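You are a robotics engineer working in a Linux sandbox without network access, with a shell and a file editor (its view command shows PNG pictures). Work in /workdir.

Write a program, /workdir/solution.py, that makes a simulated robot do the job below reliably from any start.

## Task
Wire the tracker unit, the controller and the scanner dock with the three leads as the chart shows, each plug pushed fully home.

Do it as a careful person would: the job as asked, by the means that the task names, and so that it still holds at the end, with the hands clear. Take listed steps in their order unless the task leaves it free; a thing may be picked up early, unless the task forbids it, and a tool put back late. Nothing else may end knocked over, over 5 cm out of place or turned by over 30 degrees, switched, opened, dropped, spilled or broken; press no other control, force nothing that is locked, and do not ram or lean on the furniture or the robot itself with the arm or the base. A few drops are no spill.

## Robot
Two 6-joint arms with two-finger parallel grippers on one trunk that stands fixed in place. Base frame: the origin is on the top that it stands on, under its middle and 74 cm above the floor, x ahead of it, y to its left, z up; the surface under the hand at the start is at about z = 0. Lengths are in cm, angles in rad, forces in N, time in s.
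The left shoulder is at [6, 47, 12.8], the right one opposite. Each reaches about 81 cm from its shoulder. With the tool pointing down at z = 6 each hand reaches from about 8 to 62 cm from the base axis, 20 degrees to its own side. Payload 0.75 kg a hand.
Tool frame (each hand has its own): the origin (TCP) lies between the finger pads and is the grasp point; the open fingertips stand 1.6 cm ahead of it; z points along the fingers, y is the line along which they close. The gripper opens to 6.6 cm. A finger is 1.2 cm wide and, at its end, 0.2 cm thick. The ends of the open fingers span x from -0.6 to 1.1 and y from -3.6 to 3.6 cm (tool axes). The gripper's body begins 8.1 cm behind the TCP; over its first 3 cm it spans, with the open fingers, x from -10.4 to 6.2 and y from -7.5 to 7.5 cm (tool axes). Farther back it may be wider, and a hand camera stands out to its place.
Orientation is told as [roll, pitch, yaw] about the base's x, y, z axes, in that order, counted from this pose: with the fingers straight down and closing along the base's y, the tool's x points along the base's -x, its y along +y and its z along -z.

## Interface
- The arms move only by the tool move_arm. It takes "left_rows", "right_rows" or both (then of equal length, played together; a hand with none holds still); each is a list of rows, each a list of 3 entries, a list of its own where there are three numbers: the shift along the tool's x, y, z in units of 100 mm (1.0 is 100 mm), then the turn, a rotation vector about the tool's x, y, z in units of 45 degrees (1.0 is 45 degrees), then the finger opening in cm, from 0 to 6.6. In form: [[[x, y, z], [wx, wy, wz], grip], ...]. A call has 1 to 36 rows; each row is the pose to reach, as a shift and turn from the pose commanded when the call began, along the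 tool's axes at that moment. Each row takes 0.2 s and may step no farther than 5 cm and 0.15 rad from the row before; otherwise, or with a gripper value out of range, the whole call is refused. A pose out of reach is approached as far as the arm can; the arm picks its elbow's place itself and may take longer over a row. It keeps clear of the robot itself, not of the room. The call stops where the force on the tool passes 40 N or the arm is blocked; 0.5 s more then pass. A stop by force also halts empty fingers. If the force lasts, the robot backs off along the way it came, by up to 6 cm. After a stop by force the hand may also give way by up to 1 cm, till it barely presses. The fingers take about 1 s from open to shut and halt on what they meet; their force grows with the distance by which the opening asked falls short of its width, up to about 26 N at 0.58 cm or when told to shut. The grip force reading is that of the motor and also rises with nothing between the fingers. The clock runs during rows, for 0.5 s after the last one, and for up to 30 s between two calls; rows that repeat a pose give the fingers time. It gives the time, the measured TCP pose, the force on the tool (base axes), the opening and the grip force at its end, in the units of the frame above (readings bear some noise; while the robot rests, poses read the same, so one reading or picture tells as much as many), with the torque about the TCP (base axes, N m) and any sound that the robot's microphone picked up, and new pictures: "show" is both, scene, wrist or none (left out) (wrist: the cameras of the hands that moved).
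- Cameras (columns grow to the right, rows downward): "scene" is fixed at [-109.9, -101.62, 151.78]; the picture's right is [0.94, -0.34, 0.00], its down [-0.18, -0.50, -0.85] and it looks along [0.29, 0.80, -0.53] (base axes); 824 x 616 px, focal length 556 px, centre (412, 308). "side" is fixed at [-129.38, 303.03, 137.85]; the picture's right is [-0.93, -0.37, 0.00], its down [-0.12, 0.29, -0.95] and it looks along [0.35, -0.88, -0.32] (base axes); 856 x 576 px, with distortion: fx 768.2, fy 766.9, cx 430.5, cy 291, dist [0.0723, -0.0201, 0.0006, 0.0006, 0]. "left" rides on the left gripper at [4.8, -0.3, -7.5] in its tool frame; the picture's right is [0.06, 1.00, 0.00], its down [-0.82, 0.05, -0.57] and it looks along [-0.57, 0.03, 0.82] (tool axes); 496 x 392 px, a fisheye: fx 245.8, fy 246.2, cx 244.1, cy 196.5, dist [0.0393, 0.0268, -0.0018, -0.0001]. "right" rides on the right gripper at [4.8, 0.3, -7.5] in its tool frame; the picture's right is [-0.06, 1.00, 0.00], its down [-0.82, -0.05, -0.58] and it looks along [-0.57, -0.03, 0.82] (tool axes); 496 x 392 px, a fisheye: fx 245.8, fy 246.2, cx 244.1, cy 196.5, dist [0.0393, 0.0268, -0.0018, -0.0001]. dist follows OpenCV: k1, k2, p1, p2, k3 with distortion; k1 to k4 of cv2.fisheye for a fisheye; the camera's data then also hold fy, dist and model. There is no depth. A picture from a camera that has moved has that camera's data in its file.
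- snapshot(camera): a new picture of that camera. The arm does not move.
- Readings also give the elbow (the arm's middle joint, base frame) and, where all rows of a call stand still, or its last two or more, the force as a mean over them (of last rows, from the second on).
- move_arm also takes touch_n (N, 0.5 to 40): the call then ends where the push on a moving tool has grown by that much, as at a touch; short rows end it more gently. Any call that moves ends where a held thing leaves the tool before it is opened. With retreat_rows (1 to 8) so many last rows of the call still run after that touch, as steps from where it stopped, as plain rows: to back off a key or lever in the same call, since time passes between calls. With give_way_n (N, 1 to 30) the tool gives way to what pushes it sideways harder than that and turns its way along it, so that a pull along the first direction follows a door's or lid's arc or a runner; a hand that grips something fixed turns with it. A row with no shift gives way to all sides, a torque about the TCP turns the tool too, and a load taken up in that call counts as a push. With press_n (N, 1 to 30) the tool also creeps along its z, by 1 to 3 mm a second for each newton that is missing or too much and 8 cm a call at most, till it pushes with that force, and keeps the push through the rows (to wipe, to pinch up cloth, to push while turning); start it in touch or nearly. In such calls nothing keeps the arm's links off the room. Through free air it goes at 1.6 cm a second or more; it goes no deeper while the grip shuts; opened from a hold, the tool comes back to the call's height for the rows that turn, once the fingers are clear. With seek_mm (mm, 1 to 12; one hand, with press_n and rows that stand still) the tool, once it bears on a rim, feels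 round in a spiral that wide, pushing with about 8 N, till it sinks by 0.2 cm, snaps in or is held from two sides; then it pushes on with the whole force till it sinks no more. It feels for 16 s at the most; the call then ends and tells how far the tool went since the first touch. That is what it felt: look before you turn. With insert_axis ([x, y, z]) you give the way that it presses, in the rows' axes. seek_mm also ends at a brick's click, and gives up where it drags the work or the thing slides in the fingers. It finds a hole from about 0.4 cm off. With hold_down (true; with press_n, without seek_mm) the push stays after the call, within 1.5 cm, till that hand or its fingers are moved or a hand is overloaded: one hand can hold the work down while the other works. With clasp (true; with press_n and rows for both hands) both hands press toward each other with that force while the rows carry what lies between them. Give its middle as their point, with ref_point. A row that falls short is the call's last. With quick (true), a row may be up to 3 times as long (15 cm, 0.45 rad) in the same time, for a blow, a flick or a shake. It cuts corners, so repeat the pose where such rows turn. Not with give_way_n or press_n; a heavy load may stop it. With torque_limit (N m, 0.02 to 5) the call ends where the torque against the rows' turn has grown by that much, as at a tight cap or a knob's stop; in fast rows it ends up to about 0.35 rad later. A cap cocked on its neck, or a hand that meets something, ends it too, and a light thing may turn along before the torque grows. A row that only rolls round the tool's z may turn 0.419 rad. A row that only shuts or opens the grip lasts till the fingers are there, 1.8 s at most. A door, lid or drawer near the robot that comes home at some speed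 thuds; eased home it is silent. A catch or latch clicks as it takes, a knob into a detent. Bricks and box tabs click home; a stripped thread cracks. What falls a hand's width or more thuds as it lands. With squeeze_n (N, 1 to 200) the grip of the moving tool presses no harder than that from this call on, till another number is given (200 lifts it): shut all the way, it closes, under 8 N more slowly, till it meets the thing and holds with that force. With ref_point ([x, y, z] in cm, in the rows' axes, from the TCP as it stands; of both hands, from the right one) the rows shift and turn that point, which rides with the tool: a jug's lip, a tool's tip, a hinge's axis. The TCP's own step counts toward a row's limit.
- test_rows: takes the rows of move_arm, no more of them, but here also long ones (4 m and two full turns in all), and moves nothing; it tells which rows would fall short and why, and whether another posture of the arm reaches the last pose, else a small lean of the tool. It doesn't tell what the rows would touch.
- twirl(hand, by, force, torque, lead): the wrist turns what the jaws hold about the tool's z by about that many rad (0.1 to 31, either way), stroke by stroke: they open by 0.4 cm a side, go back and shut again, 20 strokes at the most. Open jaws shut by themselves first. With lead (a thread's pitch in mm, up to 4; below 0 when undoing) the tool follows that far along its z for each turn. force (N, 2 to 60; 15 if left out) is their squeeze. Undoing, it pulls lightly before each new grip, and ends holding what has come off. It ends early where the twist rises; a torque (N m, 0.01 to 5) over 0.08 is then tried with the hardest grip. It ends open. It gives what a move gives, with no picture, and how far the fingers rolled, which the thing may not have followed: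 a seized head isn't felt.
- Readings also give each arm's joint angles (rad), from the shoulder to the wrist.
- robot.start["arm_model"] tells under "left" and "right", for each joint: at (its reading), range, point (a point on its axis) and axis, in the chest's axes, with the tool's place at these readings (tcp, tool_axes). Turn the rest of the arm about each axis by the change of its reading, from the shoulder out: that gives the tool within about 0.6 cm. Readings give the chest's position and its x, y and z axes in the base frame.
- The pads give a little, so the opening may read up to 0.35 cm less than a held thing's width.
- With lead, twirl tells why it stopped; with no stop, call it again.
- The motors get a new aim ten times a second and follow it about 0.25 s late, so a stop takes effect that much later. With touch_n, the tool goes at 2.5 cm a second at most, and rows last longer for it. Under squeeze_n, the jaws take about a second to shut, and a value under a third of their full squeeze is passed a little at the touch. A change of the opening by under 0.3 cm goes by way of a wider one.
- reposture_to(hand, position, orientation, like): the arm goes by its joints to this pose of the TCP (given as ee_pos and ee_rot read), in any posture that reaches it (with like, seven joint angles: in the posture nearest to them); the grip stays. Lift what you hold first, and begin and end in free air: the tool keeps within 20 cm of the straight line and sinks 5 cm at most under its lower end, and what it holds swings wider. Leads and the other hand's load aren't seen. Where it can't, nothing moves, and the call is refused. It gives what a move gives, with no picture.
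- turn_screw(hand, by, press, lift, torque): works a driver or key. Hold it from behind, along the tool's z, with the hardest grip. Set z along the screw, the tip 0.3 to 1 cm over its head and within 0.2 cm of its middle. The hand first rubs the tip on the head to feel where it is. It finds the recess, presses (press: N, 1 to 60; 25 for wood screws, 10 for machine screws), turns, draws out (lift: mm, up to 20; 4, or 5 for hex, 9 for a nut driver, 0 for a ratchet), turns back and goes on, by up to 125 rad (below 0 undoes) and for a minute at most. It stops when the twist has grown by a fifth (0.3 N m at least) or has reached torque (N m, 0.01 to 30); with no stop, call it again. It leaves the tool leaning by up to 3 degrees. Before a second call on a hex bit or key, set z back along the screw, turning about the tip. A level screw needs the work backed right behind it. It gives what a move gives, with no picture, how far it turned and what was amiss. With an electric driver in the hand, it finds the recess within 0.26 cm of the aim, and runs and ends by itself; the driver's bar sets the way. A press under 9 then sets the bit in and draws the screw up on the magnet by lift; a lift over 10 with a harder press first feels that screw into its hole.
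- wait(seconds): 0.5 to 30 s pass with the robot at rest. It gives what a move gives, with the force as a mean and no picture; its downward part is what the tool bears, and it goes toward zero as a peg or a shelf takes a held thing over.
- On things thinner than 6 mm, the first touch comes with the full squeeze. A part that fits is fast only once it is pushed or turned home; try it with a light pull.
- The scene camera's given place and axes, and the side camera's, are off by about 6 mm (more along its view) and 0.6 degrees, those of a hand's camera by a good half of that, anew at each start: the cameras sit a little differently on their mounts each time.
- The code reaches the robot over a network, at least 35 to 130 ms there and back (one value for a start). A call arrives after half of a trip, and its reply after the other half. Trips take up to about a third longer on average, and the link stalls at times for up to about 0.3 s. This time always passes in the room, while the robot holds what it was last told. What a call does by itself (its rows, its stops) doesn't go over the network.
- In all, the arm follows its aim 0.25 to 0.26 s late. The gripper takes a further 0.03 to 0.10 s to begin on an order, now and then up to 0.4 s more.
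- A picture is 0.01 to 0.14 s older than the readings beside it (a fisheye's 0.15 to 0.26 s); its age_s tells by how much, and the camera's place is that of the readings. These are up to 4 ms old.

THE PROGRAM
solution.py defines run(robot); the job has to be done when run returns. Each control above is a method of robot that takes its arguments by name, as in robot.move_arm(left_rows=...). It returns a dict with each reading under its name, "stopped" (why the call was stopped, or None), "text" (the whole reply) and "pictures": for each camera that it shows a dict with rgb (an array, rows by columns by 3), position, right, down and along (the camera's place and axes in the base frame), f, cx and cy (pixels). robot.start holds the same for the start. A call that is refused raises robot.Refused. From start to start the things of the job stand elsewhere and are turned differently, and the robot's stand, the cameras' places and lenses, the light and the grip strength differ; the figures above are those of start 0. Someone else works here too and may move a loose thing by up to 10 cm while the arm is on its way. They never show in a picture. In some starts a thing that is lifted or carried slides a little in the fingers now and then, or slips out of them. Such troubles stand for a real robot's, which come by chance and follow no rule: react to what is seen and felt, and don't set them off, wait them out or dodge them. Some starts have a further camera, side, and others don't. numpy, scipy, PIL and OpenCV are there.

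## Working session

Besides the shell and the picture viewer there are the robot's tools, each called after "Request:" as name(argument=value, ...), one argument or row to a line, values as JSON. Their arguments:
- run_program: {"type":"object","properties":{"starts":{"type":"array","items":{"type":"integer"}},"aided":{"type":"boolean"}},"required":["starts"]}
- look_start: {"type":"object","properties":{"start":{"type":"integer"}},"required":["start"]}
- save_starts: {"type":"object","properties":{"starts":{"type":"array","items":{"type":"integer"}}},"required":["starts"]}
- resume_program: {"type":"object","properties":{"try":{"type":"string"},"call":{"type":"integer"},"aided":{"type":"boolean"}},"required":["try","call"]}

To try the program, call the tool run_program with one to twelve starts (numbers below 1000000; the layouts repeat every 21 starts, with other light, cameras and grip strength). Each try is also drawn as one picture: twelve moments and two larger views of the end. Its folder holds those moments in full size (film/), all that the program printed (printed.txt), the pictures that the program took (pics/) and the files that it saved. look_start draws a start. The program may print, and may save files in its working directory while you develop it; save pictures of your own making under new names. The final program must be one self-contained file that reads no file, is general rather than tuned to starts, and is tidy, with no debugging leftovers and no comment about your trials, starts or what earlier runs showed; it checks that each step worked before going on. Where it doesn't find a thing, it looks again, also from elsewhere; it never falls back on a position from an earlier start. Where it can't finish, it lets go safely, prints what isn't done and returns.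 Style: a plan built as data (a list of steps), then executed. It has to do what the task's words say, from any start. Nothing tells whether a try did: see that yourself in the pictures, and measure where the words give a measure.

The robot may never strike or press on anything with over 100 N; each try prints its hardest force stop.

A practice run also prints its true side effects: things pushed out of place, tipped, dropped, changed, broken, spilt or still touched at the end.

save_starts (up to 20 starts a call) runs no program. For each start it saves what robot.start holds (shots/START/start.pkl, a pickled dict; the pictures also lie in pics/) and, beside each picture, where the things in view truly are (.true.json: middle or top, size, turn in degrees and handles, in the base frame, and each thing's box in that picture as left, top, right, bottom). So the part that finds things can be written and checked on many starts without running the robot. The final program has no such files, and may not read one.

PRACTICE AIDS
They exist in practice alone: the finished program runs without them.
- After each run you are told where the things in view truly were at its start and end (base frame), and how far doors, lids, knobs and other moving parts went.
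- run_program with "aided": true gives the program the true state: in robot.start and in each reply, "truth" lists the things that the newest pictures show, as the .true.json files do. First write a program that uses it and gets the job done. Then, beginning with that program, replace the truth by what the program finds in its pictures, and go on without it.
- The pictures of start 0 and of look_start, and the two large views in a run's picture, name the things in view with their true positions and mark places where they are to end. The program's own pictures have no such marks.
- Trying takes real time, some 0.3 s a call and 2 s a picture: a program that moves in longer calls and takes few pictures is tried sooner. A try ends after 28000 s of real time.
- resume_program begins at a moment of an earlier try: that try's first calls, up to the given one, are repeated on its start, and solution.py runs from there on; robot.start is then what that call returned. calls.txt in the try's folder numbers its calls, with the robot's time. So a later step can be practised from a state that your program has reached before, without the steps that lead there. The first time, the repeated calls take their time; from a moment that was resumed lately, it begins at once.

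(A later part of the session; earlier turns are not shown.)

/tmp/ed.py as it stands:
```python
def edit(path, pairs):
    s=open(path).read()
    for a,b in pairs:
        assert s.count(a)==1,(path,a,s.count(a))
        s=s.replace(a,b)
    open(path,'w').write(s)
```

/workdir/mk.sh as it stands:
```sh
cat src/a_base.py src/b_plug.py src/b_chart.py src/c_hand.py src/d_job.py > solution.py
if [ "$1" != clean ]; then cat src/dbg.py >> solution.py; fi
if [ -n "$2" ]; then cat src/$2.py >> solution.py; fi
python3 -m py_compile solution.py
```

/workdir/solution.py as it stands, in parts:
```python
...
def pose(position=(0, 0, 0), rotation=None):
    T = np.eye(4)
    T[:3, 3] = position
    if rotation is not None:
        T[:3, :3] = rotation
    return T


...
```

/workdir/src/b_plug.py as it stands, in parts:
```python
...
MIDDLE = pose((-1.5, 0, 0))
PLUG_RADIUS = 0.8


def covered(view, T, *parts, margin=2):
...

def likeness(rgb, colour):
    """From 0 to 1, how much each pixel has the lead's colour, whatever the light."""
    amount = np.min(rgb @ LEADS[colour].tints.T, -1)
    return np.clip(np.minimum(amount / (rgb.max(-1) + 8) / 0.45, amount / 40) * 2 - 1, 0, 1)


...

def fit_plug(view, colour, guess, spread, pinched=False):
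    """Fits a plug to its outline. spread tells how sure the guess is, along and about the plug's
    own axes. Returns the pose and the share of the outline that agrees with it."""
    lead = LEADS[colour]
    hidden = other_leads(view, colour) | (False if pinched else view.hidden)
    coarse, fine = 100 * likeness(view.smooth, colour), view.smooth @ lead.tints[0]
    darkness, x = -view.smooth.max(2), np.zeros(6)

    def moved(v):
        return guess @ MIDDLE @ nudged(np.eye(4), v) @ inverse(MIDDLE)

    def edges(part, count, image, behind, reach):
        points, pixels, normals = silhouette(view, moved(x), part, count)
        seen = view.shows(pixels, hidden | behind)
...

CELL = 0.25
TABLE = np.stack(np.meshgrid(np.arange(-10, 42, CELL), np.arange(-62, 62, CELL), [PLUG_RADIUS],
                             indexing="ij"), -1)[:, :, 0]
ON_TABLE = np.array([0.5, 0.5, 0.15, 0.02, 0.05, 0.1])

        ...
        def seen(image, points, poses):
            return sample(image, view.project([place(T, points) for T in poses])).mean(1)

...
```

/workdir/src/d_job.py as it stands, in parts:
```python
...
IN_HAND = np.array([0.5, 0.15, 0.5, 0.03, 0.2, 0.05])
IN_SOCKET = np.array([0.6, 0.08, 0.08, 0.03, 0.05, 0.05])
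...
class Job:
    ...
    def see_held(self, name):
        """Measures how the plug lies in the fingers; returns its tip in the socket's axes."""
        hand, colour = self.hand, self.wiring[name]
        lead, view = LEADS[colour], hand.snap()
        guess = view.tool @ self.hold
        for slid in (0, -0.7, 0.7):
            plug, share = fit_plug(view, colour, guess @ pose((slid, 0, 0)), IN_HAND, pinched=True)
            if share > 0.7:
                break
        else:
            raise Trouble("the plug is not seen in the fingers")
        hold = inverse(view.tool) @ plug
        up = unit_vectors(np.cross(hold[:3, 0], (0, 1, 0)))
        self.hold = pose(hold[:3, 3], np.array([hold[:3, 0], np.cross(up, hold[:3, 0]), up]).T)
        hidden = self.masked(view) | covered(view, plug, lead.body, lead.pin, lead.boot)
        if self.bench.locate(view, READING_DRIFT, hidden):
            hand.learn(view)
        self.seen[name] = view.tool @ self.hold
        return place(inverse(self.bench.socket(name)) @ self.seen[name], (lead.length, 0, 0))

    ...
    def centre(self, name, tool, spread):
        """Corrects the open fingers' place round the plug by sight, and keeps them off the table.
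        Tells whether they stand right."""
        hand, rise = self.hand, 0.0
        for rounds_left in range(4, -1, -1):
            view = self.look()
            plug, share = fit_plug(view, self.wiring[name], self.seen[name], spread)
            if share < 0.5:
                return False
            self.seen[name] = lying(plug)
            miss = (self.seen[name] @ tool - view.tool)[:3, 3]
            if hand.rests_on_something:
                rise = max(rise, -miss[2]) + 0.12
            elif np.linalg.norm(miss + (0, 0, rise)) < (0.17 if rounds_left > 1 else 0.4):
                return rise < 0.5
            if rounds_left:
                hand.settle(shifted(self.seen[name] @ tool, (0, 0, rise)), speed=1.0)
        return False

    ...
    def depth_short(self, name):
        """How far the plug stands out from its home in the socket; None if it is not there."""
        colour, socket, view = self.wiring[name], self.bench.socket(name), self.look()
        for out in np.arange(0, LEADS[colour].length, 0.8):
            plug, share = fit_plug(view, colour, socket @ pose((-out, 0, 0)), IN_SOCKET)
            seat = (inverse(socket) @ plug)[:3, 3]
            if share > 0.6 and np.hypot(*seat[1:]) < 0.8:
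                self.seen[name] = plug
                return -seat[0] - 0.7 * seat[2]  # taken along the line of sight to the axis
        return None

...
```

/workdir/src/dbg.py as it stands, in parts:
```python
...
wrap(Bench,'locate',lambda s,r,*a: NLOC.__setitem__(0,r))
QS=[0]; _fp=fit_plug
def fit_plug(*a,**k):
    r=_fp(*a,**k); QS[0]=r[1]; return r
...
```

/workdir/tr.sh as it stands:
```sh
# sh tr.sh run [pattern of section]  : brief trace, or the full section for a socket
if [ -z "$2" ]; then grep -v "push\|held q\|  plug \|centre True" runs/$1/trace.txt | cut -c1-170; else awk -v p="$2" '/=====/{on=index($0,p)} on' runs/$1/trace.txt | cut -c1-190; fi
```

```bash
cd /workdir && cat > /tmp/e2.py <<'E'
from ed import edit
edit('/workdir/src/b_plug.py',[
('''def likeness(rgb, colour):
    """From 0 to 1, how much each pixel has the lead's colour, whatever the light."""
''','''def likeness(rgb, colour, level=LIT):
    """From 0 to 1, how much each pixel has the lead's colour, in any light down to this level."""
'''),
('amount / 40) * 2','amount / level) * 2'),
('''PLUG_RADIUS = 0.8
''','''PLUG_RADIUS = 0.8
LIT, SHADED = 40, 16  # the least amount of its tint that a plug shows in the light and in shade
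'''),
('def fit_plug(view, colour, guess, spread, pinched=False):','def fit_plug(view, colour, guess, spread, pinched=False, level=LIT):'),
('100 * likeness(view.smooth, colour), view','100 * likeness(view.smooth, colour, level), view'),
('''

CELL = 0.25
''','''

def follow_plug(view, colour, guess, spread, pinched=False):
    """As fit_plug, for a plug close to the hand, where part of it may lie in deep shade."""
    fits = [fit_plug(view, colour, guess, spread, pinched)]
    if fits[0][1] < 0.85:
        fits.append(fit_plug(view, colour, guess, spread, pinched, SHADED))
    return max(fits, key=lambda fit: fit[1])


CELL = 0.25
'''),
])
edit('/workdir/src/d_job.py',[
('plug, share = fit_plug(view, colour, guess @ pose((slid, 0, 0)), IN_HAND, pinched=True)','plug, share = follow_plug(view, colour, guess @ pose((slid, 0, 0)), IN_HAND, True)'),
('plug, share = fit_plug(view, self.wiring[name], self.seen[name], spread)','plug, share = follow_plug(view, self.wiring[name], self.seen[name], spread)'),
('plug, share = fit_plug(view, colour, socket @ pose((-out, 0, 0)), IN_SOCKET)','plug, share = follow_plug(view, colour, socket @ pose((-out, 0, 0)), IN_SOCKET)'),
])
edit('/workdir/src/dbg.py',[('''_fp=fit_plug
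def fit_plug(''','''_fp=follow_plug
def follow_plug(''')])
E
PYTHONPATH=/tmp python3 /tmp/e2.py && sh mk.sh && awk 'length>100' src/[a-d]_*.py; grep -n "fit_plug\|follow_plug" solution.py
```

```text
600:def fit_plug(view, colour, guess, spread, pinched=False, level=LIT):
639:def follow_plug(view, colour, guess, spread, pinched=False):
640:    """As fit_plug, for a plug close to the hand, where part of it may lie in deep shade."""
641:    fits = [fit_plug(view, colour, guess, spread, pinched)]
643:        fits.append(fit_plug(view, colour, guess, spread, pinched, SHADED))
702:        fits = [fit_plug(view, colour, guess, ON_TABLE) for guess in (first, turned)]
1206:            plug, share = follow_plug(view, colour, guess @ pose((slid, 0, 0)), IN_HAND, True)
1391:            plug, share = follow_plug(view, self.wiring[name], self.seen[name], spread)
1532:            plug, share = follow_plug(view, colour, socket @ pose((-out, 0, 0)), IN_SOCKET)
1770:QS=[0]; _fp=follow_plug
1771:def follow_plug(*a,**k):
```

Request:
run_program(
  starts=[75,120,121,122,123,124,125,126,127,128,129,130],
)

```text
start 75: the program ran to its end; ended at 685 s after 463 calls; force stops 0; side effects: none; picture: runs/036_start75/film.png
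truly, at the start (base frame, cm): blue lead middle [9.3, 24.6, 0.3]; blue plug middle [22.6, 31.0, 0.8], turned -119.0 degrees; blue plug middle [11.0, 10.0, 0.8], turned -119.0 degrees; green lead middle [8.9, -8.6, 0.3]; green plug middle [18.4, 1.9, 0.8], turned -96.0 degrees; green plug middle [15.8, -21.0, 0.8], turned -96.0 degrees; yellow lead middle [0.5, 0.3, 0.3]; yellow plug middle [17.3, 36.7, 0.8], turned -92.0 degrees; yellow plug middle [14.8, -37.3, 0.8], turned -92.0 degrees; wiring chart middle [56.8, 4.7, 13.3], turned -89.0 degrees; lead carton middle [59.0, -37.0, 3.5], turned -96.0 degrees
truly, at the end (base frame, cm): blue lead middle [18.7, 20.5, 3.3]; blue plug middle [27.0, 32.5, 5.0], turned -90.0 degrees; blue plug middle [27.0, 8.5, 5.0], turned -90.0 degrees; green lead middle [17.5, -14.0, 3.1]; green plug middle [26.9, -5.5, 5.0], turned -90.0 degrees; green plug middle [26.8, -22.5, 4.9], turned -89.0 degrees; yellow lead middle [10.1, 4.9, 1.3]; yellow plug middle [27.9, 40.0, 5.0], turned -90.0 degrees; yellow plug middle [27.9, -30.0, 5.0], turned -90.0 degrees; lead carton middle [59.0, -37.0, 3.5], turned -96.0 degrees
all three leads are connected

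start 120: the program ran to its end; ended at 795 s after 599 calls; force stops 0; side effects: none; picture: runs/036_start120/film.png
truly, at the start (base frame, cm): blue lead middle [10.2, 21.0, 0.3]; blue plug middle [14.8, 35.0, 0.8], turned -73.0 degrees; blue plug middle [21.9, 12.0, 0.8], turned -73.0 degrees; green lead middle [7.9, -9.8, 0.3]; green plug middle [10.6, 4.1, 0.8], turned -66.0 degrees; green plug middle [20.3, -16.7, 0.8], turned -65.0 degrees; yellow lead middle [5.8, 14.1, 0.3]; yellow plug middle [20.8, 51.4, 0.8], turned -89.0 degrees; yellow plug middle [21.9, -22.6, 0.8], turned -89.0 degrees; wiring chart middle [56.8, 1.5, 13.3], turned -91.0 degrees
truly, at the end (base frame, cm): blue lead middle [18.8, 20.5, 3.0]; blue plug middle [27.0, 32.5, 5.0], turned -90.0 degrees; blue plug middle [27.0, 8.5, 5.0], turned -90.0 degrees; green lead middle [17.6, -13.9, 2.8]; green plug middle [26.9, -5.5, 4.9], turned -91.0 degrees; green plug middle [26.9, -22.5, 5.0], turned -90.0 degrees; yellow lead middle [10.4, 4.2, 1.2]; yellow plug middle [27.9, 40.0, 5.0], turned -90.0 degrees; yellow plug middle [27.9, -30.0, 5.0], turned -90.0 degrees; lead carton middle [59.0, -37.0, 3.5], turned -96.0 degrees
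all three leads are connected

start 121: the program ran to its end; ended at 656 s after 432 calls; force stops 0; side effects: none; picture: runs/036_start121/film.png
truly, at the start (base frame, cm): blue lead middle [10.4, 25.1, 0.3]; blue plug middle [23.3, 32.2, 0.8], turned -116.0 degrees; blue plug middle [12.9, 10.6, 0.8], turned -116.0 degrees; green lead middle [11.2, -5.7, 0.3]; green plug middle [19.5, 5.8, 0.8], turned -90.0 degrees; green plug middle [19.6, -17.3, 0.8], turned -90.0 degrees; yellow lead middle [7.3, 12.4, 0.3]; yellow plug middle [24.9, 48.5, 0.8], turned -93.0 degrees; yellow plug middle [20.7, -25.4, 0.8], turned -93.0 degrees; wiring chart middle [61.5, 0.5, 13.3], turned -90.0 degrees; lead carton middle [59.0, -37.0, 3.5], turned -96.0 degrees
truly, at the end (base frame, cm): blue lead middle [18.9, 20.9, 3.1]; blue plug middle [27.0, 32.5, 5.0], turned -91.0 degrees; blue plug middle [27.0, 8.5, 5.0], turned -90.0 degrees; green lead middle [17.6, -13.9, 3.0]; green plug middle [26.9, -5.5, 5.0], turned -90.0 degrees; green plug middle [26.9, -22.5, 5.0], turned -90.0 degrees; yellow lead middle [11.6, 5.2, 1.5]; yellow plug middle [27.9, 40.0, 5.0], turned -90.0 degrees; yellow plug middle [27.9, -30.0, 5.0], turned -90.0 degrees; lead carton middle [59.0, -37.0, 3.5], turned -96.0 degrees
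all three leads are connected

start 122: the program ran to its end; ended at 773 s after 595 calls; force stops 0; side effects: none; picture: runs/036_start122/film.png
truly, at the start (base frame, cm): blue lead middle [12.3, 12.6, 0.3]; blue plug middle [23.1, 22.6, 0.8], turned -102.0 degrees; blue plug middle [18.2, -0.9, 0.8], turned -102.0 degrees; green lead middle [7.5, -19.5, 0.3]; green plug middle [16.9, -8.9, 0.8], turned -96.0 degrees; green plug middle [14.5, -31.8, 0.8], turned -96.0 degrees; yellow lead middle [1.0, -1.8, 0.3]; yellow plug middle [13.8, 36.3, 0.8], turned -86.0 degrees; yellow plug middle [19.2, -37.5, 0.8], turned -86.0 degrees
truly, at the end (base frame, cm): blue lead middle [18.7, 10.4, 3.3]; blue plug middle [27.0, 22.5, 5.0], turned -90.0 degrees; blue plug middle [27.0, -1.5, 5.0], turned -90.0 degrees; green lead middle [17.5, -23.8, 3.1]; green plug middle [26.9, -15.5, 5.0], turned -91.0 degrees; green plug middle [26.9, -32.5, 5.0], turned -90.0 degrees; yellow lead middle [10.0, -4.5, 1.3]; yellow plug middle [27.9, 30.0, 5.0], turned -90.0 degrees; yellow plug middle [27.9, -40.0, 5.0], turned -90.0 degrees; lead carton middle [59.0, -47.0, 3.5], turned -96.0 degrees
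all three leads are connected

start 123: the program ran to its end; ended at 622 s after 422 calls; force stops 0; side effects: none; picture: runs/036_start123/film.png
truly, at the start (base frame, cm): blue lead middle [2.8, 5.0, 0.3]; blue plug middle [8.4, 19.1, 0.8], turned -74.0 degrees; blue plug middle [13.7, -4.4, 0.8], turned -73.0 degrees; green lead middle [6.4, -27.3, 0.3]; green plug middle [7.3, -12.8, 0.8], turned -54.0 degrees; green plug middle [19.3, -32.5, 0.8], turned -55.0 degrees; yellow lead middle [1.8, -11.8, 0.3]; yellow plug middle [14.7, 27.8, 0.8], turned -77.0 degrees; yellow plug middle [22.8, -45.8, 0.8], turned -86.0 degrees; lead carton middle [59.0, -47.0, 3.5], turned -96.0 degrees; wiring chart middle [57.7, -2.1, 13.3], turned -84.0 degrees
truly, at the end (base frame, cm): blue lead middle [19.0, 10.5, 2.6]; blue plug middle [27.0, 22.5, 5.0], turned -90.0 degrees; blue plug middle [27.0, -1.5, 5.0], turned -90.0 degrees; green lead middle [17.7, -23.9, 2.7]; green plug middle [26.9, -15.5, 5.0], turned -90.0 degrees; green plug middle [26.9, -32.5, 4.9], turned -89.0 degrees; yellow lead middle [13.7, -5.8, 1.4]; yellow plug middle [27.9, 30.0, 5.0], turned -90.0 degrees; yellow plug middle [27.9, -40.0, 5.0], turned -90.0 degrees; lead carton middle [59.0, -47.0, 3.5], turned -96.0 degrees
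all three leads are connected

start 124: the program ran to its end; ended at 917 s after 694 calls; force stops 0; side effects: none; picture: runs/036_start124/film.png
truly, at the start (base frame, cm): blue lead middle [12.4, 8.3, 0.3]; blue plug middle [17.9, 22.0, 0.8], turned -76.0 degrees; blue plug middle [23.5, -1.3, 0.8], turned -76.0 degrees; green lead middle [5.5, -24.3, 0.3]; green plug middle [6.9, -10.1, 0.8], turned -60.0 degrees; green plug middle [18.5, -30.1, 0.8], turned -60.0 degrees; yellow lead middle [0.6, -7.0, 0.2]; yellow plug middle [9.7, 32.0, 0.8], turned -80.0 degrees; yellow plug middle [22.1, -40.9, 0.8], turned -80.0 degrees
truly, at the end (base frame, cm): blue lead middle [18.7, 10.5, 3.4]; blue plug middle [27.1, 22.5, 5.0], turned -90.0 degrees; blue plug middle [27.0, -1.5, 5.0], turned -90.0 degrees; green lead middle [17.5, -23.9, 3.1]; green plug middle [26.8, -15.5, 5.0], turned -91.0 degrees; green plug middle [26.9, -32.5, 5.0], turned -90.0 degrees; yellow lead middle [10.5, -3.2, 1.3]; yellow plug middle [27.9, 30.0, 5.0], turned -90.0 degrees; yellow plug middle [27.9, -40.0, 5.0], turned -90.0 degrees; lead carton middle [59.0, -47.0, 3.5], turned -96.0 degrees
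connect TRIGGER: there is no free way for the plug
connect TRIGGER: there is no free way for the plug
while laying the plug aside: the right hand does not reach that far
connect TRIGGER: there is no free way for the plug
all three leads are connected

start 125: the program ran to its end; ended at 792 s after 555 calls; force stops 0; side effects: none; picture: runs/036_start125/film.png
truly, at the start (base frame, cm): blue lead middle [6.2, 24.8, 0.3]; blue plug middle [19.3, 31.4, 0.8], turned -118.0 degrees; blue plug middle [8.1, 10.2, 0.8], turned -118.0 degrees; green lead middle [2.2, -6.5, 0.3]; green plug middle [12.3, 3.4, 0.8], turned -100.0 degrees; green plug middle [8.4, -19.3, 0.8], turned -100.0 degrees; yellow lead middle [15.5, 16.0, 0.5]; yellow plug middle [25.3, 51.9, 0.8], turned -95.0 degrees; yellow plug middle [18.9, -21.9, 0.8], turned -95.0 degrees; wiring chart middle [59.0, 9.5, 13.3], turned -96.0 degrees; lead carton middle [59.0, -37.0, 3.5], turned -96.0 degrees
truly, at the end (base frame, cm): blue lead middle [19.1, 20.5, 2.5]; blue plug middle [27.0, 32.5, 4.9], turned -90.0 degrees; blue plug middle [27.0, 8.5, 5.0], turned -90.0 degrees; green lead middle [17.5, -13.9, 3.0]; green plug middle [26.9, -5.5, 5.0], turned -90.0 degrees; green plug middle [26.9, -22.5, 5.0], turned -90.0 degrees; yellow lead middle [17.9, 6.5, 1.2]; yellow plug middle [27.9, 40.0, 5.0], turned -90.0 degrees; yellow plug middle [27.9, -30.0, 5.0], turned -90.0 degrees; lead carton middle [59.0, -37.0, 3.5], turned -96.0 degrees
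connect DATA: the plug could not be taken
all three leads are connected

start 126: the program ran to its end; ended at 802 s after 552 calls; force stops 0; side effects: none; picture: runs/036_start126/film.png
truly, at the start (base frame, cm): blue lead middle [9.3, 27.5, 0.3]; blue plug middle [19.2, 38.4, 0.8], turned -97.0 degrees; blue plug middle [16.3, 14.6, 0.8], turned -97.0 degrees; green lead middle [14.6, -5.8, 0.3]; green plug middle [21.9, 6.4, 0.8], turned -85.0 degrees; green plug middle [23.9, -16.5, 0.8], turned -85.0 degrees; yellow lead middle [3.2, 17.3, 0.3]; yellow plug middle [21.8, 52.8, 0.8], turned -95.0 degrees; yellow plug middle [15.5, -20.9, 0.8], turned -95.0 degrees; wiring chart middle [57.3, 18.1, 13.3], turned -93.0 degrees
truly, at the end (base frame, cm): blue lead middle [18.7, 20.5, 3.3]; blue plug middle [27.0, 32.5, 5.0], turned -90.0 degrees; blue plug middle [27.0, 8.5, 5.0], turned -90.0 degrees; green lead middle [17.7, -14.5, 2.8]; green plug middle [26.8, -5.6, 5.0], turned -89.0 degrees; green plug middle [26.9, -22.5, 5.0], turned -90.0 degrees; yellow lead middle [11.2, 4.3, 1.3]; yellow plug middle [27.9, 40.0, 5.0], turned -89.0 degrees; yellow plug middle [27.9, -30.0, 5.0], turned -90.0 degrees; lead carton middle [59.0, -37.0, 3.5], turned -96.0 degrees; wiring chart middle [57.3, 18.1, 13.3], turned -93.0 degrees
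all three leads are connected

start 127: the program ran to its end; ended at 720 s after 489 calls; force stops 0; side effects: none; picture: runs/036_start127/film.png
truly, at the start (base frame, cm): blue lead middle [8.7, 20.9, 0.3]; blue plug middle [21.1, 28.8, 0.8], turned -112.0 degrees; blue plug middle [12.1, 6.6, 0.8], turned -112.0 degrees; green lead middle [10.3, -3.4, 0.9]; green plug middle [20.0, 7.9, 0.8], turned -98.0 degrees; green plug middle [16.7, -14.9, 0.8], turned -98.0 degrees; yellow lead middle [1.5, 3.4, 0.3]; yellow plug middle [19.5, 39.4, 0.8], turned -94.0 degrees; yellow plug middle [14.6, -34.5, 0.8], turned -94.0 degrees; wiring chart middle [55.5, 0.5, 13.3], turned -91.0 degrees; lead carton middle [59.0, -37.0, 3.5], turned -96.0 degrees
truly, at the end (base frame, cm): blue lead middle [18.7, 20.5, 3.3]; blue plug middle [27.0, 32.5, 5.0], turned -90.0 degrees; blue plug middle [27.0, 8.5, 5.0], turned -90.0 degrees; green lead middle [17.7, -15.3, 4.1]; green plug middle [26.9, -5.5, 5.0], turned -90.0 degrees; green plug middle [26.9, -22.5, 5.0], turned -90.0 degrees; yellow lead middle [10.0, 5.9, 1.4]; yellow plug middle [27.9, 40.0, 5.0], turned -90.0 degrees; yellow plug middle [27.9, -30.0, 5.0], turned -90.0 degrees; lead carton middle [59.0, -37.0, 3.5], turned -96.0 degrees
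all three leads are connected

start 128: the program ran to its end; ended at 755 s after 515 calls; force stops 0; side effects: none; picture: runs/036_start128/film.png
truly, at the start (base frame, cm): blue lead middle [7.3, 8.1, 0.3]; blue plug middle [12.7, 21.8, 0.8], turned -76.0 degrees; blue plug middle [18.4, -1.5, 0.8], turned -76.0 degrees; green lead middle [9.3, -27.1, 0.3]; green plug middle [13.8, -13.7, 0.8], turned -73.0 degrees; green plug middle [20.6, -35.7, 0.8], turned -73.0 degrees; yellow lead middle [3.3, -4.7, 0.3]; yellow plug middle [18.6, 32.4, 0.8], turned -90.0 degrees; yellow plug middle [19.2, -41.6, 0.8], turned -89.0 degrees; lead carton middle [59.0, -47.0, 3.5], turned -96.0 degrees
truly, at the end (base frame, cm): blue lead middle [18.7, 10.5, 3.4]; blue plug middle [27.0, 22.5, 5.0], turned -90.0 degrees; blue plug middle [27.0, -1.5, 5.0], turned -90.0 degrees; green lead middle [17.8, -24.1, 2.5]; green plug middle [26.9, -15.5, 5.0], turned -91.0 degrees; green plug middle [26.9, -32.5, 5.0], turned -90.0 degrees; yellow lead middle [10.0, -4.6, 1.4]; yellow plug middle [27.9, 30.0, 5.0], turned -90.0 degrees; yellow plug middle [27.8, -40.0, 5.0], turned -90.0 degrees; lead carton middle [59.0, -47.0, 3.5], turned -96.0 degrees
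all three leads are connected

start 129: the program ran to its end; ended at 755 s after 513 calls; force stops 0; side effects: none; picture: runs/036_start129/film.png
truly, at the start (base frame, cm): blue lead middle [9.1, 21.7, 0.3]; blue plug middle [13.9, 35.6, 0.8], turned -73.0 degrees; blue plug middle [20.8, 12.6, 0.8], turned -73.0 degrees; green lead middle [2.1, -6.5, 0.5]; green plug middle [6.7, 7.1, 0.8], turned -71.0 degrees; green plug middle [13.4, -14.8, 0.8], turned -72.0 degrees; yellow lead middle [5.3, 5.0, 0.3]; yellow plug middle [22.4, 41.2, 0.8], turned -93.0 degrees; yellow plug middle [19.1, -32.7, 0.8], turned -97.0 degrees; wiring chart middle [59.2, 3.4, 13.3], turned -91.0 degrees
truly, at the end (base frame, cm): blue lead middle [18.9, 20.5, 2.9]; blue plug middle [27.0, 32.5, 5.0], turned -90.0 degrees; blue plug middle [27.0, 8.5, 5.0], turned -90.0 degrees; green lead middle [17.5, -14.0, 3.2]; green plug middle [26.9, -5.5, 5.0], turned -90.0 degrees; green plug middle [26.8, -22.5, 4.9], turned -89.0 degrees; yellow lead middle [9.8, 4.7, 1.3]; yellow plug middle [27.9, 40.0, 5.0], turned -90.0 degrees; yellow plug middle [27.9, -30.0, 5.0], turned -90.0 degrees; lead carton middle [59.0, -37.0, 3.5], turned -96.0 degrees
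all three leads are connected

start 130: the program ran to its end; ended at 788 s after 572 calls; force stops 0; side effects: none; picture: runs/036_start130/film.png
truly, at the start (base frame, cm): blue lead middle [8.9, 16.0, 0.3]; blue plug middle [18.4, 27.0, 0.8], turned -95.0 degrees; blue plug middle [16.3, 3.1, 0.8], turned -95.0 degrees; green lead middle [0.2, -5.3, 0.5]; green plug middle [5.4, 7.9, 0.8], turned -76.0 degrees; green plug middle [11.1, -14.4, 0.8], turned -75.0 degrees; yellow lead middle [6.3, 2.6, 0.3]; yellow plug middle [23.1, 39.0, 0.8], turned -92.0 degrees; yellow plug middle [20.6, -34.9, 0.8], turned -92.0 degrees; wiring chart middle [59.7, 14.9, 13.3], turned -87.0 degrees
truly, at the end (base frame, cm): blue lead middle [18.7, 20.7, 3.3]; blue plug middle [27.0, 32.5, 5.0], turned -90.0 degrees; blue plug middle [27.0, 8.5, 5.0], turned -90.0 degrees; green lead middle [17.5, -14.0, 3.4]; green plug middle [26.9, -5.5, 5.0], turned -90.0 degrees; green plug middle [26.9, -22.5, 5.0], turned -90.0 degrees; yellow lead middle [10.2, 4.0, 1.3]; yellow plug middle [27.9, 40.0, 5.0], turned -90.0 degrees; yellow plug middle [27.9, -30.0, 5.0], turned -90.0 degrees; lead carton middle [59.0, -37.0, 3.5], turned -96.0 degrees; wiring chart middle [59.7, 14.9, 13.3], turned -87.0 degrees
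connect SENSOR: the right hand does not reach that far
while lifting the hand: the right hand does not reach that far
all three leads are connected
```

```bash
cd /workdir; sh tr.sh 036_start124 | grep -v "short\|centre" | head -90
```

```text
  18 units [array([28.9 , 26.03, -0.7 ]), array([28.53, -5.19, -0.66]), array([ 28.15, -36.35,  -0.75])] [array([ 5.05, -0.61, -7.75]), array([ 4.59,  0.18, -7.7 ])]
  26 wiring {'SYNC': 'yellow', 'DATA': 'blue', 'CAMERA': 'blue', 'SENSOR': 'green', 'POWER': 'green', 'TRIGGER': 'yellow'}
  35 search () {'DATA': array([19.72, 22.43, 14.05]), 'CAMERA': array([25.23, -0.94, 14.12]), 'SENSOR': array([ 8.48, -9.22, 30.01]), 'POWER': array([ 19.56, -29.1 ,  30.
  35 ===== connect SENSOR () {} t=64
  41  grasp (0.8,) right [  6.9  -10.05   1.52   0.   -15.49  29.55] along -1.7 open 4.0 room 2.0 None
  53   pinch 1.47 [  7.11 -10.56   1.25  -0.63 -19.16  30.68] [-0.02  3.29 -0.79]
  75    SOUND snap
  83 ===== connect POWER () {} t=143
  88  grasp (0.8,) right [ 18.39 -30.33   1.58   0.   -15.17  32.1 ] along -1.7 open 4.0 room 1.6 None
 113   pinch 1.44 [ 18.61 -29.87   2.1    0.5  -18.85  31.88] [-1.03  0.13 -0.86]
 137    SOUND snap
 149 ===== connect CAMERA () {} t=240
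 153  grasp (0.8,) right [ 23.29  -1.34   2.15  -0.   -16.56  14.55] along -1.7 open 4.0 room 8.9 None
 163   pinch 1.7 [ 23.43  -1.38   1.92   0.12 -17.81  13.5 ] [-0.99 -5.24  0.69]
 185    SOUND snap
 193 ===== connect DATA () {} t=309
 198  grasp (0.8,) left [ 17.94  21.84   1.68  -0.   -18.52  12.51] along -1.7 open 4.0 room 8.6 None
 210   pinch 1.69 [ 18.11  21.8    1.72  -0.91 -19.13  12.56] [ 0.29 -3.46 -0.7 ]
 234    SOUND snap
 244 ===== connect SYNC () {} t=388
 271  grasp (0.8,) left [  8.83  31.63   1.78  -0.06 -31.57  52.27] along -1.7 open 5.1 room 1.8 [18.92 27.9  -0.7 ]
 281   pinch 1.46 [  9.13  31.63   1.87  -0.95 -32.06  52.53] [-0.48 -1.39  2.69]
 291   laid [ 16.33  28.06  14.16  -0.15 -30.94  -0.63] [ 0.51  0.31 -2.66]
 296  grasp (0.8,) left [ 17.77  27.9    1.76  -0.   -15.94  -0.77] along -1.7 open 4.0 room 2.3 None
 307   pinch 1.47 [ 17.77  28.05   1.49   0.06 -20.12  -1.65] [ 1.34 -1.85  1.48]
 337    SOUND snap
 347 ===== connect TRIGGER () {} t=522
 358  grasp (0.8,) right [  20.52  -41.11    1.68   -0.08   -5.92 -149.96] along -1.7 open 4.9 room 1.8 [ 20.31 -24.   -29.4 ]
 372   pinch 1.48 [  20.77  -40.82    2.09    0.54   -3.28 -151.01] [-1.78 -0.2  -0.37]
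 376 ===== let_go TRIGGER <run_path>.Trouble: there is no free way for the plug
 389 ===== connect TRIGGER () {} t=563
 398  grasp (0.8,) right [  18.92  -42.08    1.62   -0.    -17.19 -148.08] along -1.7 open 4.9 room 1.5 [ 18.29 -25.97 -29.4 ]
 408   pinch 1.46 [  19.03  -41.72    1.92    0.44  -16.6  -149.49] [0.39 0.79 1.63]
 412 ===== let_go TRIGGER <run_path>.Trouble: there is no free way for the plug
 418 ===== connect TRIGGER () {} t=598
 434  grasp (0.8,) right [  19.04  -42.73    1.54   -0.68  -18.71 -150.04] along -0.7 open 4.9 room 1.6 [ 10.29 -25.87 -29.4 ]
 449   pinch 1.47 [  19.5   -42.23    2.11   -0.42  -16.78 -151.51] [-0.71 -0.49 -0.71]
 453 ===== let_go TRIGGER <run_path>.Trouble: there is no free way for the plug
 465 ===== connect TRIGGER () {} t=646
 546  grasp none (0.8,)
 583  TOW () right [  2.78 -25.61   1.97   0.   -17.19  87.66] along 0.0 open 4.0 room 2.0 [18.22 -4.14 87.66]
 593   pinch 0.33 [  2.83 -25.74   1.91   0.   -17.17  84.69] [ 1.49  0.06 -0.24]
 603   laid [ 17.46  -4.29  13.88  -0.13 -16.87  86.99] [ 0.8  -0.06 -3.22]
 608  grasp (0.8,) right [ 15.3  -32.6    1.59   0.   -15.43 -76.67] along -1.7 open 4.0 room 1.3 None
 620   pinch 1.46 [ 15.26 -32.72   2.22  -0.02 -17.73 -77.06] [ 0.72  2.96 -0.13]
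 652    SOUND snap
 664 ===== clear POWER
 666   from foot 8.43 loc 51
 666 ===== clear SYNC
 669   from foot 8.27 loc 31
 669 ===== clear TRIGGER
 672   from foot 2.65 loc 55
 672 ===== check SENSOR
 675 ===== check POWER
 678 ===== check CAMERA
 681 ===== check DATA
 685 ===== check SYNC
 688 ===== check TRIGGER
```

```bash
cd /workdir && sh tr.sh 036_start125 DATA | grep -v "push\|held q" | head -70; echo; sh tr.sh 036_start130 SENSOR | grep -v "push\|held q" | head -50; cat src/c_hand.py
```

```text
 127 ===== connect DATA () {} t=215
 129   plug [ 17.96  31.63   0.72   0.     0.15 155.14] loc 56 tool [22.13 30.96 14.09 -2.1  11.66 -0.74]
 132  grasp (0.8,) left [ 18.76  31.26   1.88   0.    -5.88 -24.86] along -0.7 open 4.0 room 2.3 [16.39 28.1  57.45]
 134   plug [ 20.71  30.3    0.54   0.     2.17 -25.92] loc 34 tool [ 18.86  31.21   9.     0.58  -5.96 -25.28]
 136   plug [ 17.9   31.62   0.74   0.    -0.23 155.59] loc 62 tool [22.27 30.89 14.09  0.   11.73  0.31]
 139  grasp (0.8,) left [ 18.66  31.19   1.89  -0.09  -5.52 -47.32] along -0.7 open 4.9 room 2.0 [16.39 28.1  57.45]
 141   plug [ 20.7   30.34   0.46  -0.     2.17 -26.95] loc 121 tool [ 18.82  31.35   8.98  -0.39  -6.27 -47.48]
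 143   plug [ 17.89  31.6    0.72   0.     0.26 155.43] loc 66 tool [22.34 31.12 13.94  0.08 11.65  0.36]
 146  grasp (0.8,) left [ 17.54  31.76   1.82   0.     5.47 -24.57] along 0.8 open 4.0 room 2.5 [16.39 28.1  57.45]
 148   plug [ 20.79  30.34   0.61   0.    -0.04 -25.75] loc 33 tool [ 17.85  31.67   8.82  -0.68   5.88 -24.37]
 150   plug [ 17.92  31.6    0.74   0.     0.23 155.43] loc 63 tool [22.42 31.04 13.96  0.21 11.95  0.06]
 159  grasp (0.8,) left [ 21.23  30.05   1.93  -0.16 -17.36  18.45] along -3.7 open 6.6 room 2.8 [16.39 28.1  57.45]
 161   plug [ 20.55  30.33   0.83   0.    -2.04 -27.04] loc 110 tool [ 21.23  30.03   9.01   0.4  -18.03  18.41]
 163   plug [ 17.88  31.62   0.74   0.     0.29 155.62] loc 63 tool [22.11 31.   13.97 -0.12 11.7  -0.39]
 174  grasp (0.8,) left [ 18.53  31.29   1.92  -0.21 -16.98 112.71] along -0.7 open 6.6 room 5.3 [16.39 28.1  57.45]
 176   plug [ 18.1   31.76   0.41   0.     8.59 150.  ] loc 62 tool [ 18.89  31.12   8.88   0.81 -17.43 112.56]
 181   plug None loc 46 tool [ 18.52  31.67   5.06  -5.19 -10.6  107.75]
 183   plug [ 17.89  31.59   0.75   0.     0.47 155.67] loc 65 tool [22.09 30.85 13.73  0.92 11.89  0.82]
 192  grasp (0.8,) left [ 19.41  30.94   1.93   0.34 -17.53 -67.4 ] along -1.7 open 6.6 room 1.4 [16.39 28.1  57.45]
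 194   plug [ 20.56  30.23   0.63   0.     1.04 -26.1 ] loc 119 tool [ 19.17  30.79   8.83   1.5  -17.16 -67.84]
 196   plug [ 17.9   31.61   0.75   0.     0.07 155.7 ] loc 62 tool [22.11 30.86 13.98  0.22 11.74  0.19]
 207  grasp (0.8,) left [ 18.5   31.34   1.92  -0.   -17.26 -24.3 ] along -0.7 open 4.0 room 1.1 [16.39 28.1  57.45]
 209   plug [ 20.65  30.34   0.67  -0.     2.51 -25.69] loc 44 tool [ 18.59  31.31   9.05   0.85 -17.82 -24.09]
 211   plug [ 17.92  31.6    0.73   0.     0.15 155.65] loc 62 tool [22.21 30.9  13.9   0.06 11.89  0.18]
 232  grasp (0.8,) left [ 18.83  31.01   1.83   0.06   5.59 -47.27] along -0.7 open 4.9 room 3.7 [16.39 28.1  57.45]
 234   plug [ 20.7   30.38   0.47   0.    -0.8  -26.33] loc 115 tool [ 18.98  31.04   8.87  -0.84   5.3  -47.9 ]
 234 ===== let_go DATA <run_path>.Trouble: the plug could not be taken
 430 ===== connect DATA () {} t=610
 433   plug [21.17 32.07  0.63  0.   -1.41 10.58] loc 63 tool [22.46 31.01 13.85  0.88 11.37  0.1 ]
 436  grasp (0.8,) left [ 19.43  31.73   1.75  -0.58 -18.49  33.67] along -1.7 open 4.9 room 1.5 None
 438   plug [21.15 32.03  0.71  0.   -1.04 10.18] loc 59 tool [ 19.51  31.53   8.82  -0.64 -19.24  34.42]
 441   plug [21.23 31.98  0.69  0.   -1.4  10.29] loc 64 tool [ 19.55  31.62   4.72  -0.67 -18.52  33.38]
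 446   centre True [21.31 31.93  0.61  0.   -1.92 10.82] q 1.00 off [-0.   -0.06  0.08 -0.08 -0.2   0.26] F [-2.47  0.21  7.78]
 447   pinch 1.72 [ 19.6   31.58   1.64  -0.6  -18.83  33.72] [-0.88 -0.55  5.6 ]
 471    SOUND snap
 482   short -0.01 q 0.93 loc 49 [ 0.08  0.01 -0.11 -0.21 -0.87  0.14]
 483 ===== clear DATA
 485   from foot 10.04 loc 51
 540 ===== check DATA
 542   short 0.1 q 0.99 loc 96 [-0.07  0.04 -0.04 -0.49  0.44 -0.11]

 124 ===== connect SENSOR () {} t=198
 133 search (0,) {'DATA': array([19.39, 26.83, -3.62]), 'SYNC': array([23.23, 38.82, -1.15]), 'TRIGGER': array([ 21.22, -33.78,  -0.22]), 'SENSOR': array([ 6.12,  5.15, 82.17])}
 135   plug [ 6.27  5.01  0.49  0.    1.58 80.41] loc 152 tool [11.84  3.54 13.68 -0.37 10.91 -0.18]
 140  grasp (0.8,) right [ 6.74  6.35  1.45 -0.65 18.64 57.29] along 0.8 open 3.7 room 1.7 [14.18 -5.77 57.46]
 141     right hand out of reach, approached as far as the arm can: r ...  as far as the arm can: row 15 (row 15: the arm is stretched; short by 1.0 cm and 0.0 rad)
 141 ===== let_go SENSOR <run_path>.Trouble: the right hand does not reach that far
 143     right hand out of reach, approached as far as the arm can: r ... ed as far as the arm can: row 1 (row 1: the arm is stretched; short by 0.8 cm and 0.0 rad)
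 430 ===== connect SENSOR () {} t=600
 432   plug [ 6.27  5.03  0.51  0.    1.23 80.45] loc 146 tool [11.82  3.26 13.49 -1.36 10.49 -0.08]
 451  grasp (0.8,) right [ 6.48  6.25  1.58  0.    6.96 80.45] along 0.8 open 2.9 room 0.4 [16.17 -1.76 57.46]
 453   plug [ 6.47  5.04  0.4  -0.    1.96 80.23] loc 0 tool [ 5.83  6.35  8.74  0.03  6.6  80.21]
 458   plug [ 6.49  5.06  0.56  0.    0.89 80.2 ] loc 0 tool [ 6.63  6.    4.07 -0.35  8.37 79.98]
 475   centre True [ 6.53  5.07  0.6   0.    0.63 80.1 ] q 0.96 off [ 0.03 -0.21 -0.22 -0.74  0.06 -0.06] F [0.06 2.48 0.65]
 476   pinch 0.42 [ 6.68  6.42  1.8   0.07  5.62 80.28] [0.58 3.02 1.6 ]
 486   laid [16.81 -0.5  13.86  0.01  6.24 57.82] [ 0.19  0.9  -1.86]
 488   plug [15.55 -1.8   0.4   0.    1.45 20.76] loc 96 tool [18.53 -3.28 13.77  0.05 11.27 -0.25]
 491  grasp (0.8,) right [ 13.94  -2.41   1.61   0.   -15.74  20.76] along -1.7 open 4.0 room 2.4 None
 493   plug [15.66 -1.81  0.51  0.   -0.94 20.85] loc 84 tool [ 13.66  -2.56   9.     1.13 -16.59  20.89]
 498   plug [15.72 -1.9   0.57  0.   -1.67 21.14] loc 77 tool [ 14.09  -2.44   4.63  -0.28 -18.07  21.57]
 507   centre True [15.72 -1.83  0.26  0.   -2.83 20.49] q 1.00 off [-0.02 -0.03  0.1   0.09 -0.1  -0.21] F [-0.18  4.64 -1.74]
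 508   pinch 1.43 [ 14.13  -2.48   1.26  -0.22 -19.97  20.9 ] [ 0.35  4.34 -0.68]
 532    SOUND snap
 539   short 0.03 q 0.99 loc 79 [-0.07  0.01  0.05  0.81 -0.02 -0.32]
 555 ===== check SENSOR
 558   short 0.04 q 1.00 loc 166 [-0.09  0.02  0.06 -0.49  1.69 -0.52]
# ------------------------------------------------------------------------------------- hands

def box_points(*spans):
    return grid(*(np.linspace(a, b, int((b - a) / 1.5) + 2) for a, b in spans))


GRIPPER_BODY = np.r_[box_points((-2.7, 2.9), (-7.5, 7.5), (-9, -7.9)),  # the rail
                     box_points((-10.4, -2.7), (-2.6, 2.6), (-11.5, -10.4)),  # the box at the front
                     box_points((-11.9, -11), (-2.6, 2.6), (-16, -12.5)),  # its upper end
                     box_points((3, 6.4), (-1.4, 1.4), (-8, -6.8))]  # the camera
ROUND_ABOUT = np.r_[np.eye(6)[:2], -np.eye(6)[:3], [(0, 0, 0, 0, 0, 0.2), (0, 0, 0, 0, 0, -0.2)]]
SHAKE = (1.5, -1.3, 1.1, -0.9, 0.7, 0)  # in dead bands
FOOT_RADIUS, FOOT_HEIGHT = 11.04, 0.8  # of the corners of the plate that an arm stands on
HAND_LENGTH, ARM_LENGTH = 20.0, 58.5  # from the TCP to the wrist, and from there to the shoulder


@lru_cache(32)
def hand_points(gap):
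    """Points on the fingers and on the lower side of the gripper's body, in the tool's axes."""
    tips, roots = (np.array([(x, y, z) for x, z in np.linspace(rear, front, 3) for y in ys])
                   for rear, front, ys in ((TIP_REAR[::2], TIP_FRONT[::2], (0, 0.25)),
                                           ((2.8, -8.1), (-3.6, -8.1), (0.5, 3.4))))
    finger = np.linspace(tips, roots, 16).reshape(-1, 3) + [0, gap / 2, 0]
    return np.r_[finger, finger * [1, -1, 1], GRIPPER_BODY]


class Hand:
    """One arm. Poses given to it are true poses: it allows for the error of its readings and
    for the dead band of its joints."""

    def __init__(self, robot, name):
        self.robot, self.name = robot, name
        self.side = 1 if name == "left" else -1
        self.model = robot.start["arm_model"][name]
        self.chest = np.array(robot.start["chest position"], float)
        self.shoulder = np.array(self.model["point"][0][:2]) + self.chest[:2]
        self.rest = tool_pose((24, 38 * self.side, 25))
        self.mount = None
        self.errors = []  # (pose as read, twist from there to the true pose)
        self._take(robot.start)
        self.commanded, self.grip = self.read, WIDE_OPEN
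        self.sag = np.zeros(6)  # the middle of each joint's dead band
        self.heard = ""

    def _take(self, reply):
        self.read = tool_pose(reply[self.name + "_ee_pos"], *reply[self.name + "_ee_rot"])
        self.joints = np.delete(reply[self.name + "_joint angles"], 2)
        self.gap = reply[self.name + "_finger_gap"]
        self.force = np.array(reply[self.name + "_ft_force"], float)
        self.rests_on_something = self.force[2] > TOUCH

    def kinematics(self, joints):
        """The tool's pose and the Jacobian at these joint angles."""
        model, T, axes, points = self.model, pose(self.chest), [], []
        for j, angle in zip((0, 1, 3, 4, 5, 6), joints):
            axis, point = unit_vectors(np.array(model["axis"][j])), np.array(model["point"][j])
            axes.append(T[:3, :3] @ axis)
            points.append(place(T, point))
            turn = cv2.Rodrigues(axis * (angle - model["at"][j]))[0]
            T = T @ pose(point - turn @ point, turn)
        tool_axes = Rotation.from_matrix(np.transpose(model["tool_axes"])).as_matrix()
        T = T @ pose(model["tcp"], tool_axes)
        return T, np.r_[np.cross(axes, T[:3, 3] - np.array(points)).T, np.transpose(axes)]

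    def joints_for(self, T, joints):
        for _ in range(4):
            now, J = self.kinematics(joints)
            step = np.linalg.lstsq(J, twist_between(now, T), rcond=1e-4)[0]
            joints = joints + np.clip(step, -0.3, 0.3)
        return joints

    def error_at(self, T):
        if not self.errors:
            return np.zeros(6)
        reads, errors = (np.array(column) for column in zip(*self.errors))
        weight = 0.7 ** np.arange(len(reads))[::-1].clip(0, 6) / (apart(reads, T) + 1.5) ** 4
        return np.average(errors, 0, weight)

    @property
    def tool(self):
        return nudged(self.read, self.error_at(self.read))

    @property
    def at_ease(self):
        """The command under which the arm stays where it is, without strain."""
        return nudged(self.read, self.kinematics(self.joints)[1] @ self.sag)

    def _rows(self, poses):
        back = self.commanded[:3, :3].T
        twists = [twist_between(self.commanded, T) for T in poses]
        return {self.name + "_rows": [
            [(back @ t[:3] / 10).tolist(), (back @ t[3:] / (np.pi / 4)).tolist(), float(self.grip)]
            for t in twists]}

    def play(self, poses):
        """Runs commanded poses, one to a row. Tells whether all of them were within reach."""
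        rows = [T for a, b in zip([self.commanded] + poses, poses) for T in line(a, b, 4.0, 0.13)]
        self.heard = ""
        while rows:
            part, rows = rows[:36], rows[36:]
            try:
                reply = self.robot.move_arm(**self._rows(part))
            except self.robot.Refused as refusal:
                raise Trouble(str(refusal)) from refusal
            self._take(reply)
            self.commanded = part[-1]
            self.heard += str(reply.get("heard", ""))
            fell_short = "out of reach" in reply["text"]
            if "the commanded pose is now the measured one" in reply["text"]:
                self.commanded, self.sag = self.read, np.zeros(6)
            elif fell_short or reply["stopped"]:
                self.commanded = self.at_ease
            if reply["stopped"]:
                raise Trouble(reply["stopped"])
            if fell_short:
                return False
        return True

    def as_read(self, T):
        return nudged(T, -self.error_at(T))

    def reaches(self, poses, margin=0.0):
        """Whether the arm could go through these true poses, and by a margin round the last."""
        keep = np.unique(np.linspace(0, len(poses) - 1, 36 - len(ROUND_ABOUT)).round().astype(int))
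        poses = [poses[k] for k in keep] + [nudged(poses[-1], margin * way) for way in ROUND_ABOUT]
        try:
            reply = self.robot.test_rows(**self._rows([self.as_read(T) for T in poses]))
        except self.robot.Refused:
            return False
        return "fall short" not in reply["text"]

    def lead(self):
        """How far each joint's command lies ahead of the joint."""
        J = self.kinematics(self.joints)[1]
        return np.linalg.lstsq(J, twist_between(self.read, self.commanded), rcond=1e-4)[0]

    def move(self, *goals, grip=None, speed=3.0):
        """Goes along straight lines through the goals, speed cm to a row."""
        self.grip = self.grip if grip is None else grip
        goals = [self.read] + [self.as_read(goal) for goal in goals]
        start, joints, commands = self.joints, self.joints, []
        lean = np.clip((self.lead() - self.sag) / PLAY, -1, 1)
        for T in (T for a, b in zip(goals, goals[1:]) for T in line(a, b, speed, 0.11)):
            before, joints = joints, self.joints_for(T, joints)
            step = joints - before
            lean = np.where(np.abs(step) > 0.0008, np.sign(step), lean)
            commands.append(nudged(T, self.kinematics(joints)[1] @ (self.sag + lean * PLAY)))
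        if not self.play(commands + commands[-1:] * 2):
            if apart(self.read, goals[-1]) > 1.5:
                raise Trouble(f"the {self.name} hand does not reach that far")
        elif not self.rests_on_something:
            lead = self.lead()
            moved = (np.abs(self.joints - start) > 0.003) & (np.abs(step) > 0.0008)
            sag = np.where(moved, lead - lean * PLAY, np.clip(self.sag, lead - PLAY, lead + PLAY))
            self.sag = np.clip(sag, -0.04, 0.04)

    def settle(self, goal, speed):
        """Moves to the goal and corrects until the readings agree with it."""
        for _ in range(3):
            self.move(goal, speed=speed)
            if self.rests_on_something or np.linalg.norm(self.tool[:3, 3] - goal[:3, 3]) < 0.1:
                break

    def lower(self, goal, step):
        """Sinks toward the goal in small steps, and rests where it meets something."""
        for T in line(self.tool, goal, step):
            self.move(T)
            if self.rests_on_something:
                self.play([self.at_ease] * 2)
                break

    def radius(self, T):
        return np.linalg.norm(T[:2, 3] - self.shoulder)

    def bearing(self, point):
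        return np.arctan2(*(point[:2] - self.shoulder)[::-1])

    def from_foot(self, view, points):
        """How far places lie outside the circle round the arm's eight-sided foot in a picture."""
        middles = grid(*(at + np.arange(-2.5, 2.51, 0.1) for at in self.shoulder), [FOOT_HEIGHT])
        side = grid([FOOT_RADIUS * np.cos(np.pi / 8)], np.linspace(-3.5, 3.5, 8), [0])
        outline = np.concatenate([side @ euler(0, 0, turn) for turn in FULL_CIRCLE[::4]])
        inner, outer = (view.project(middles[:, None] + k * outline) for k in (0.975, 1.025))
        light = np.log(view.smooth.max(2) + 10)
        step = np.clip(sample(light, outer) - sample(light, inner), -0.8, 0.8)
        middle = middles[np.argmax(np.sum(step * view.shows(inner) * view.shows(outer), 1))]
        return np.linalg.norm((points - middle)[:, :2], axis=1) - FOOT_RADIUS

    def room(self, T, gap):
        """Roughly how far the hand at this pose stays from the arm's own base and the trunk."""
        x, y, z = place(T, hand_points(gap)).T
        columns = ((*self.shoulder, FOOT_RADIUS, 8.7), (0, 0, 6, 4), (0, 0, 2.5, np.inf))
        return min(np.maximum(np.hypot(x - x0, y - y0) - radius, z - top).min()
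                   for x0, y0, radius, top in columns)

    def swing(self, start, goal):
        """Poses from start to goal that keep away from the arm's base and unwind the wrist."""
        places = np.array([start[:3, 3], goal[:3, 3]])
        angles = np.array([lean_of(start), lean_of(goal)])
        radii = np.minimum([self.radius(start), self.radius(goal)], 30)
        length, turn = np.linalg.norm(places[1] - places[0]), np.ptp(angles, axis=0).max()
        count = int(max(length / 2.5, turn / 0.1)) + 1
        poses = []
        for share in np.arange(1, count + 1) / count:
            position, least, lean = ((1 - share) * ends[0] + share * ends[1]
                                     for ends in (places, radii, angles))
            out = position[:2] - self.shoulder
            position[:2] = self.shoulder + out * max(1, min(least, 22) / np.linalg.norm(out))
            poses.append(tool_pose(position, *lean))
        return poses

    def raised(self, T, height):
        """A pose lifted to a height, and drawn in if the arm is too short for it there."""
        T = shifted(T, (0, 0, max(0, height - T[2, 3])))
        wrist = place(T, (0, 0, -HAND_LENGTH)) - (*self.shoulder, self.chest[2])
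        share = np.sqrt(ARM_LENGTH ** 2 - wrist[2] ** 2) / np.hypot(*wrist[:2])
        return shifted(T, wrist * (1, 1, 0) * min(0, share - 1))

    def way_over(self, start, goal, height=SAFE_HEIGHT):
        """Poses up from start, across at a height and down to the goal."""
        a, b = self.raised(start, height), self.raised(goal, height)
        return line(start, a, 2.5) + self.swing(a, b) + line(b, goal, 2.5)

    def travel(self, goal, grip=WIDE_OPEN):
        self.move(*self.way_over(self.tool, goal), grip=grip)

    def bear(self, goal, force, point):
        """Commands what it takes to push with this force at this point while standing at the goal.
        A fading shake of the joints takes their friction out."""
        T = nudged(goal, -self.error_at(self.read))
        J = self.kinematics(self.joints)[1]
        strain = J.T @ np.r_[force, np.cross(point - goal[:3, 3], force)] / STIFFNESS
        lead = self.sag + strain / max(1, np.abs(strain).max() / GREATEST_STRAIN)
        shake = [nudged(T, J @ (lead + k * PLAY)) for k in np.repeat(SHAKE, 2)]
        self.play(line(self.commanded, shake[-1], 0.7) + shake + shake[-1:])

    def poise(self, goal):
        """Comes to rest at a goal in free air, and notes the joints' sag there."""
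        self.bear(goal, np.zeros(3), goal[:3, 3])
        self.sag = np.clip(0.4 * self.sag + 0.6 * self.lead(), -0.04, 0.04)

    def set_grip(self, grip):
        self.grip = grip
        self.play([self.commanded] * 3)

    def snap(self):
        reply = self.robot.snapshot(camera=self.name)
        view = View(reply["pictures"][self.name], self.read, self.gap)
        if self.mount is not None:
            view.mount, view.tool = self.mount, self.tool
            view.mask_fingers()
        return view

    def learn(self, view):
        self.errors.append((view.read, twist_between(view.read, view.tool)))
```

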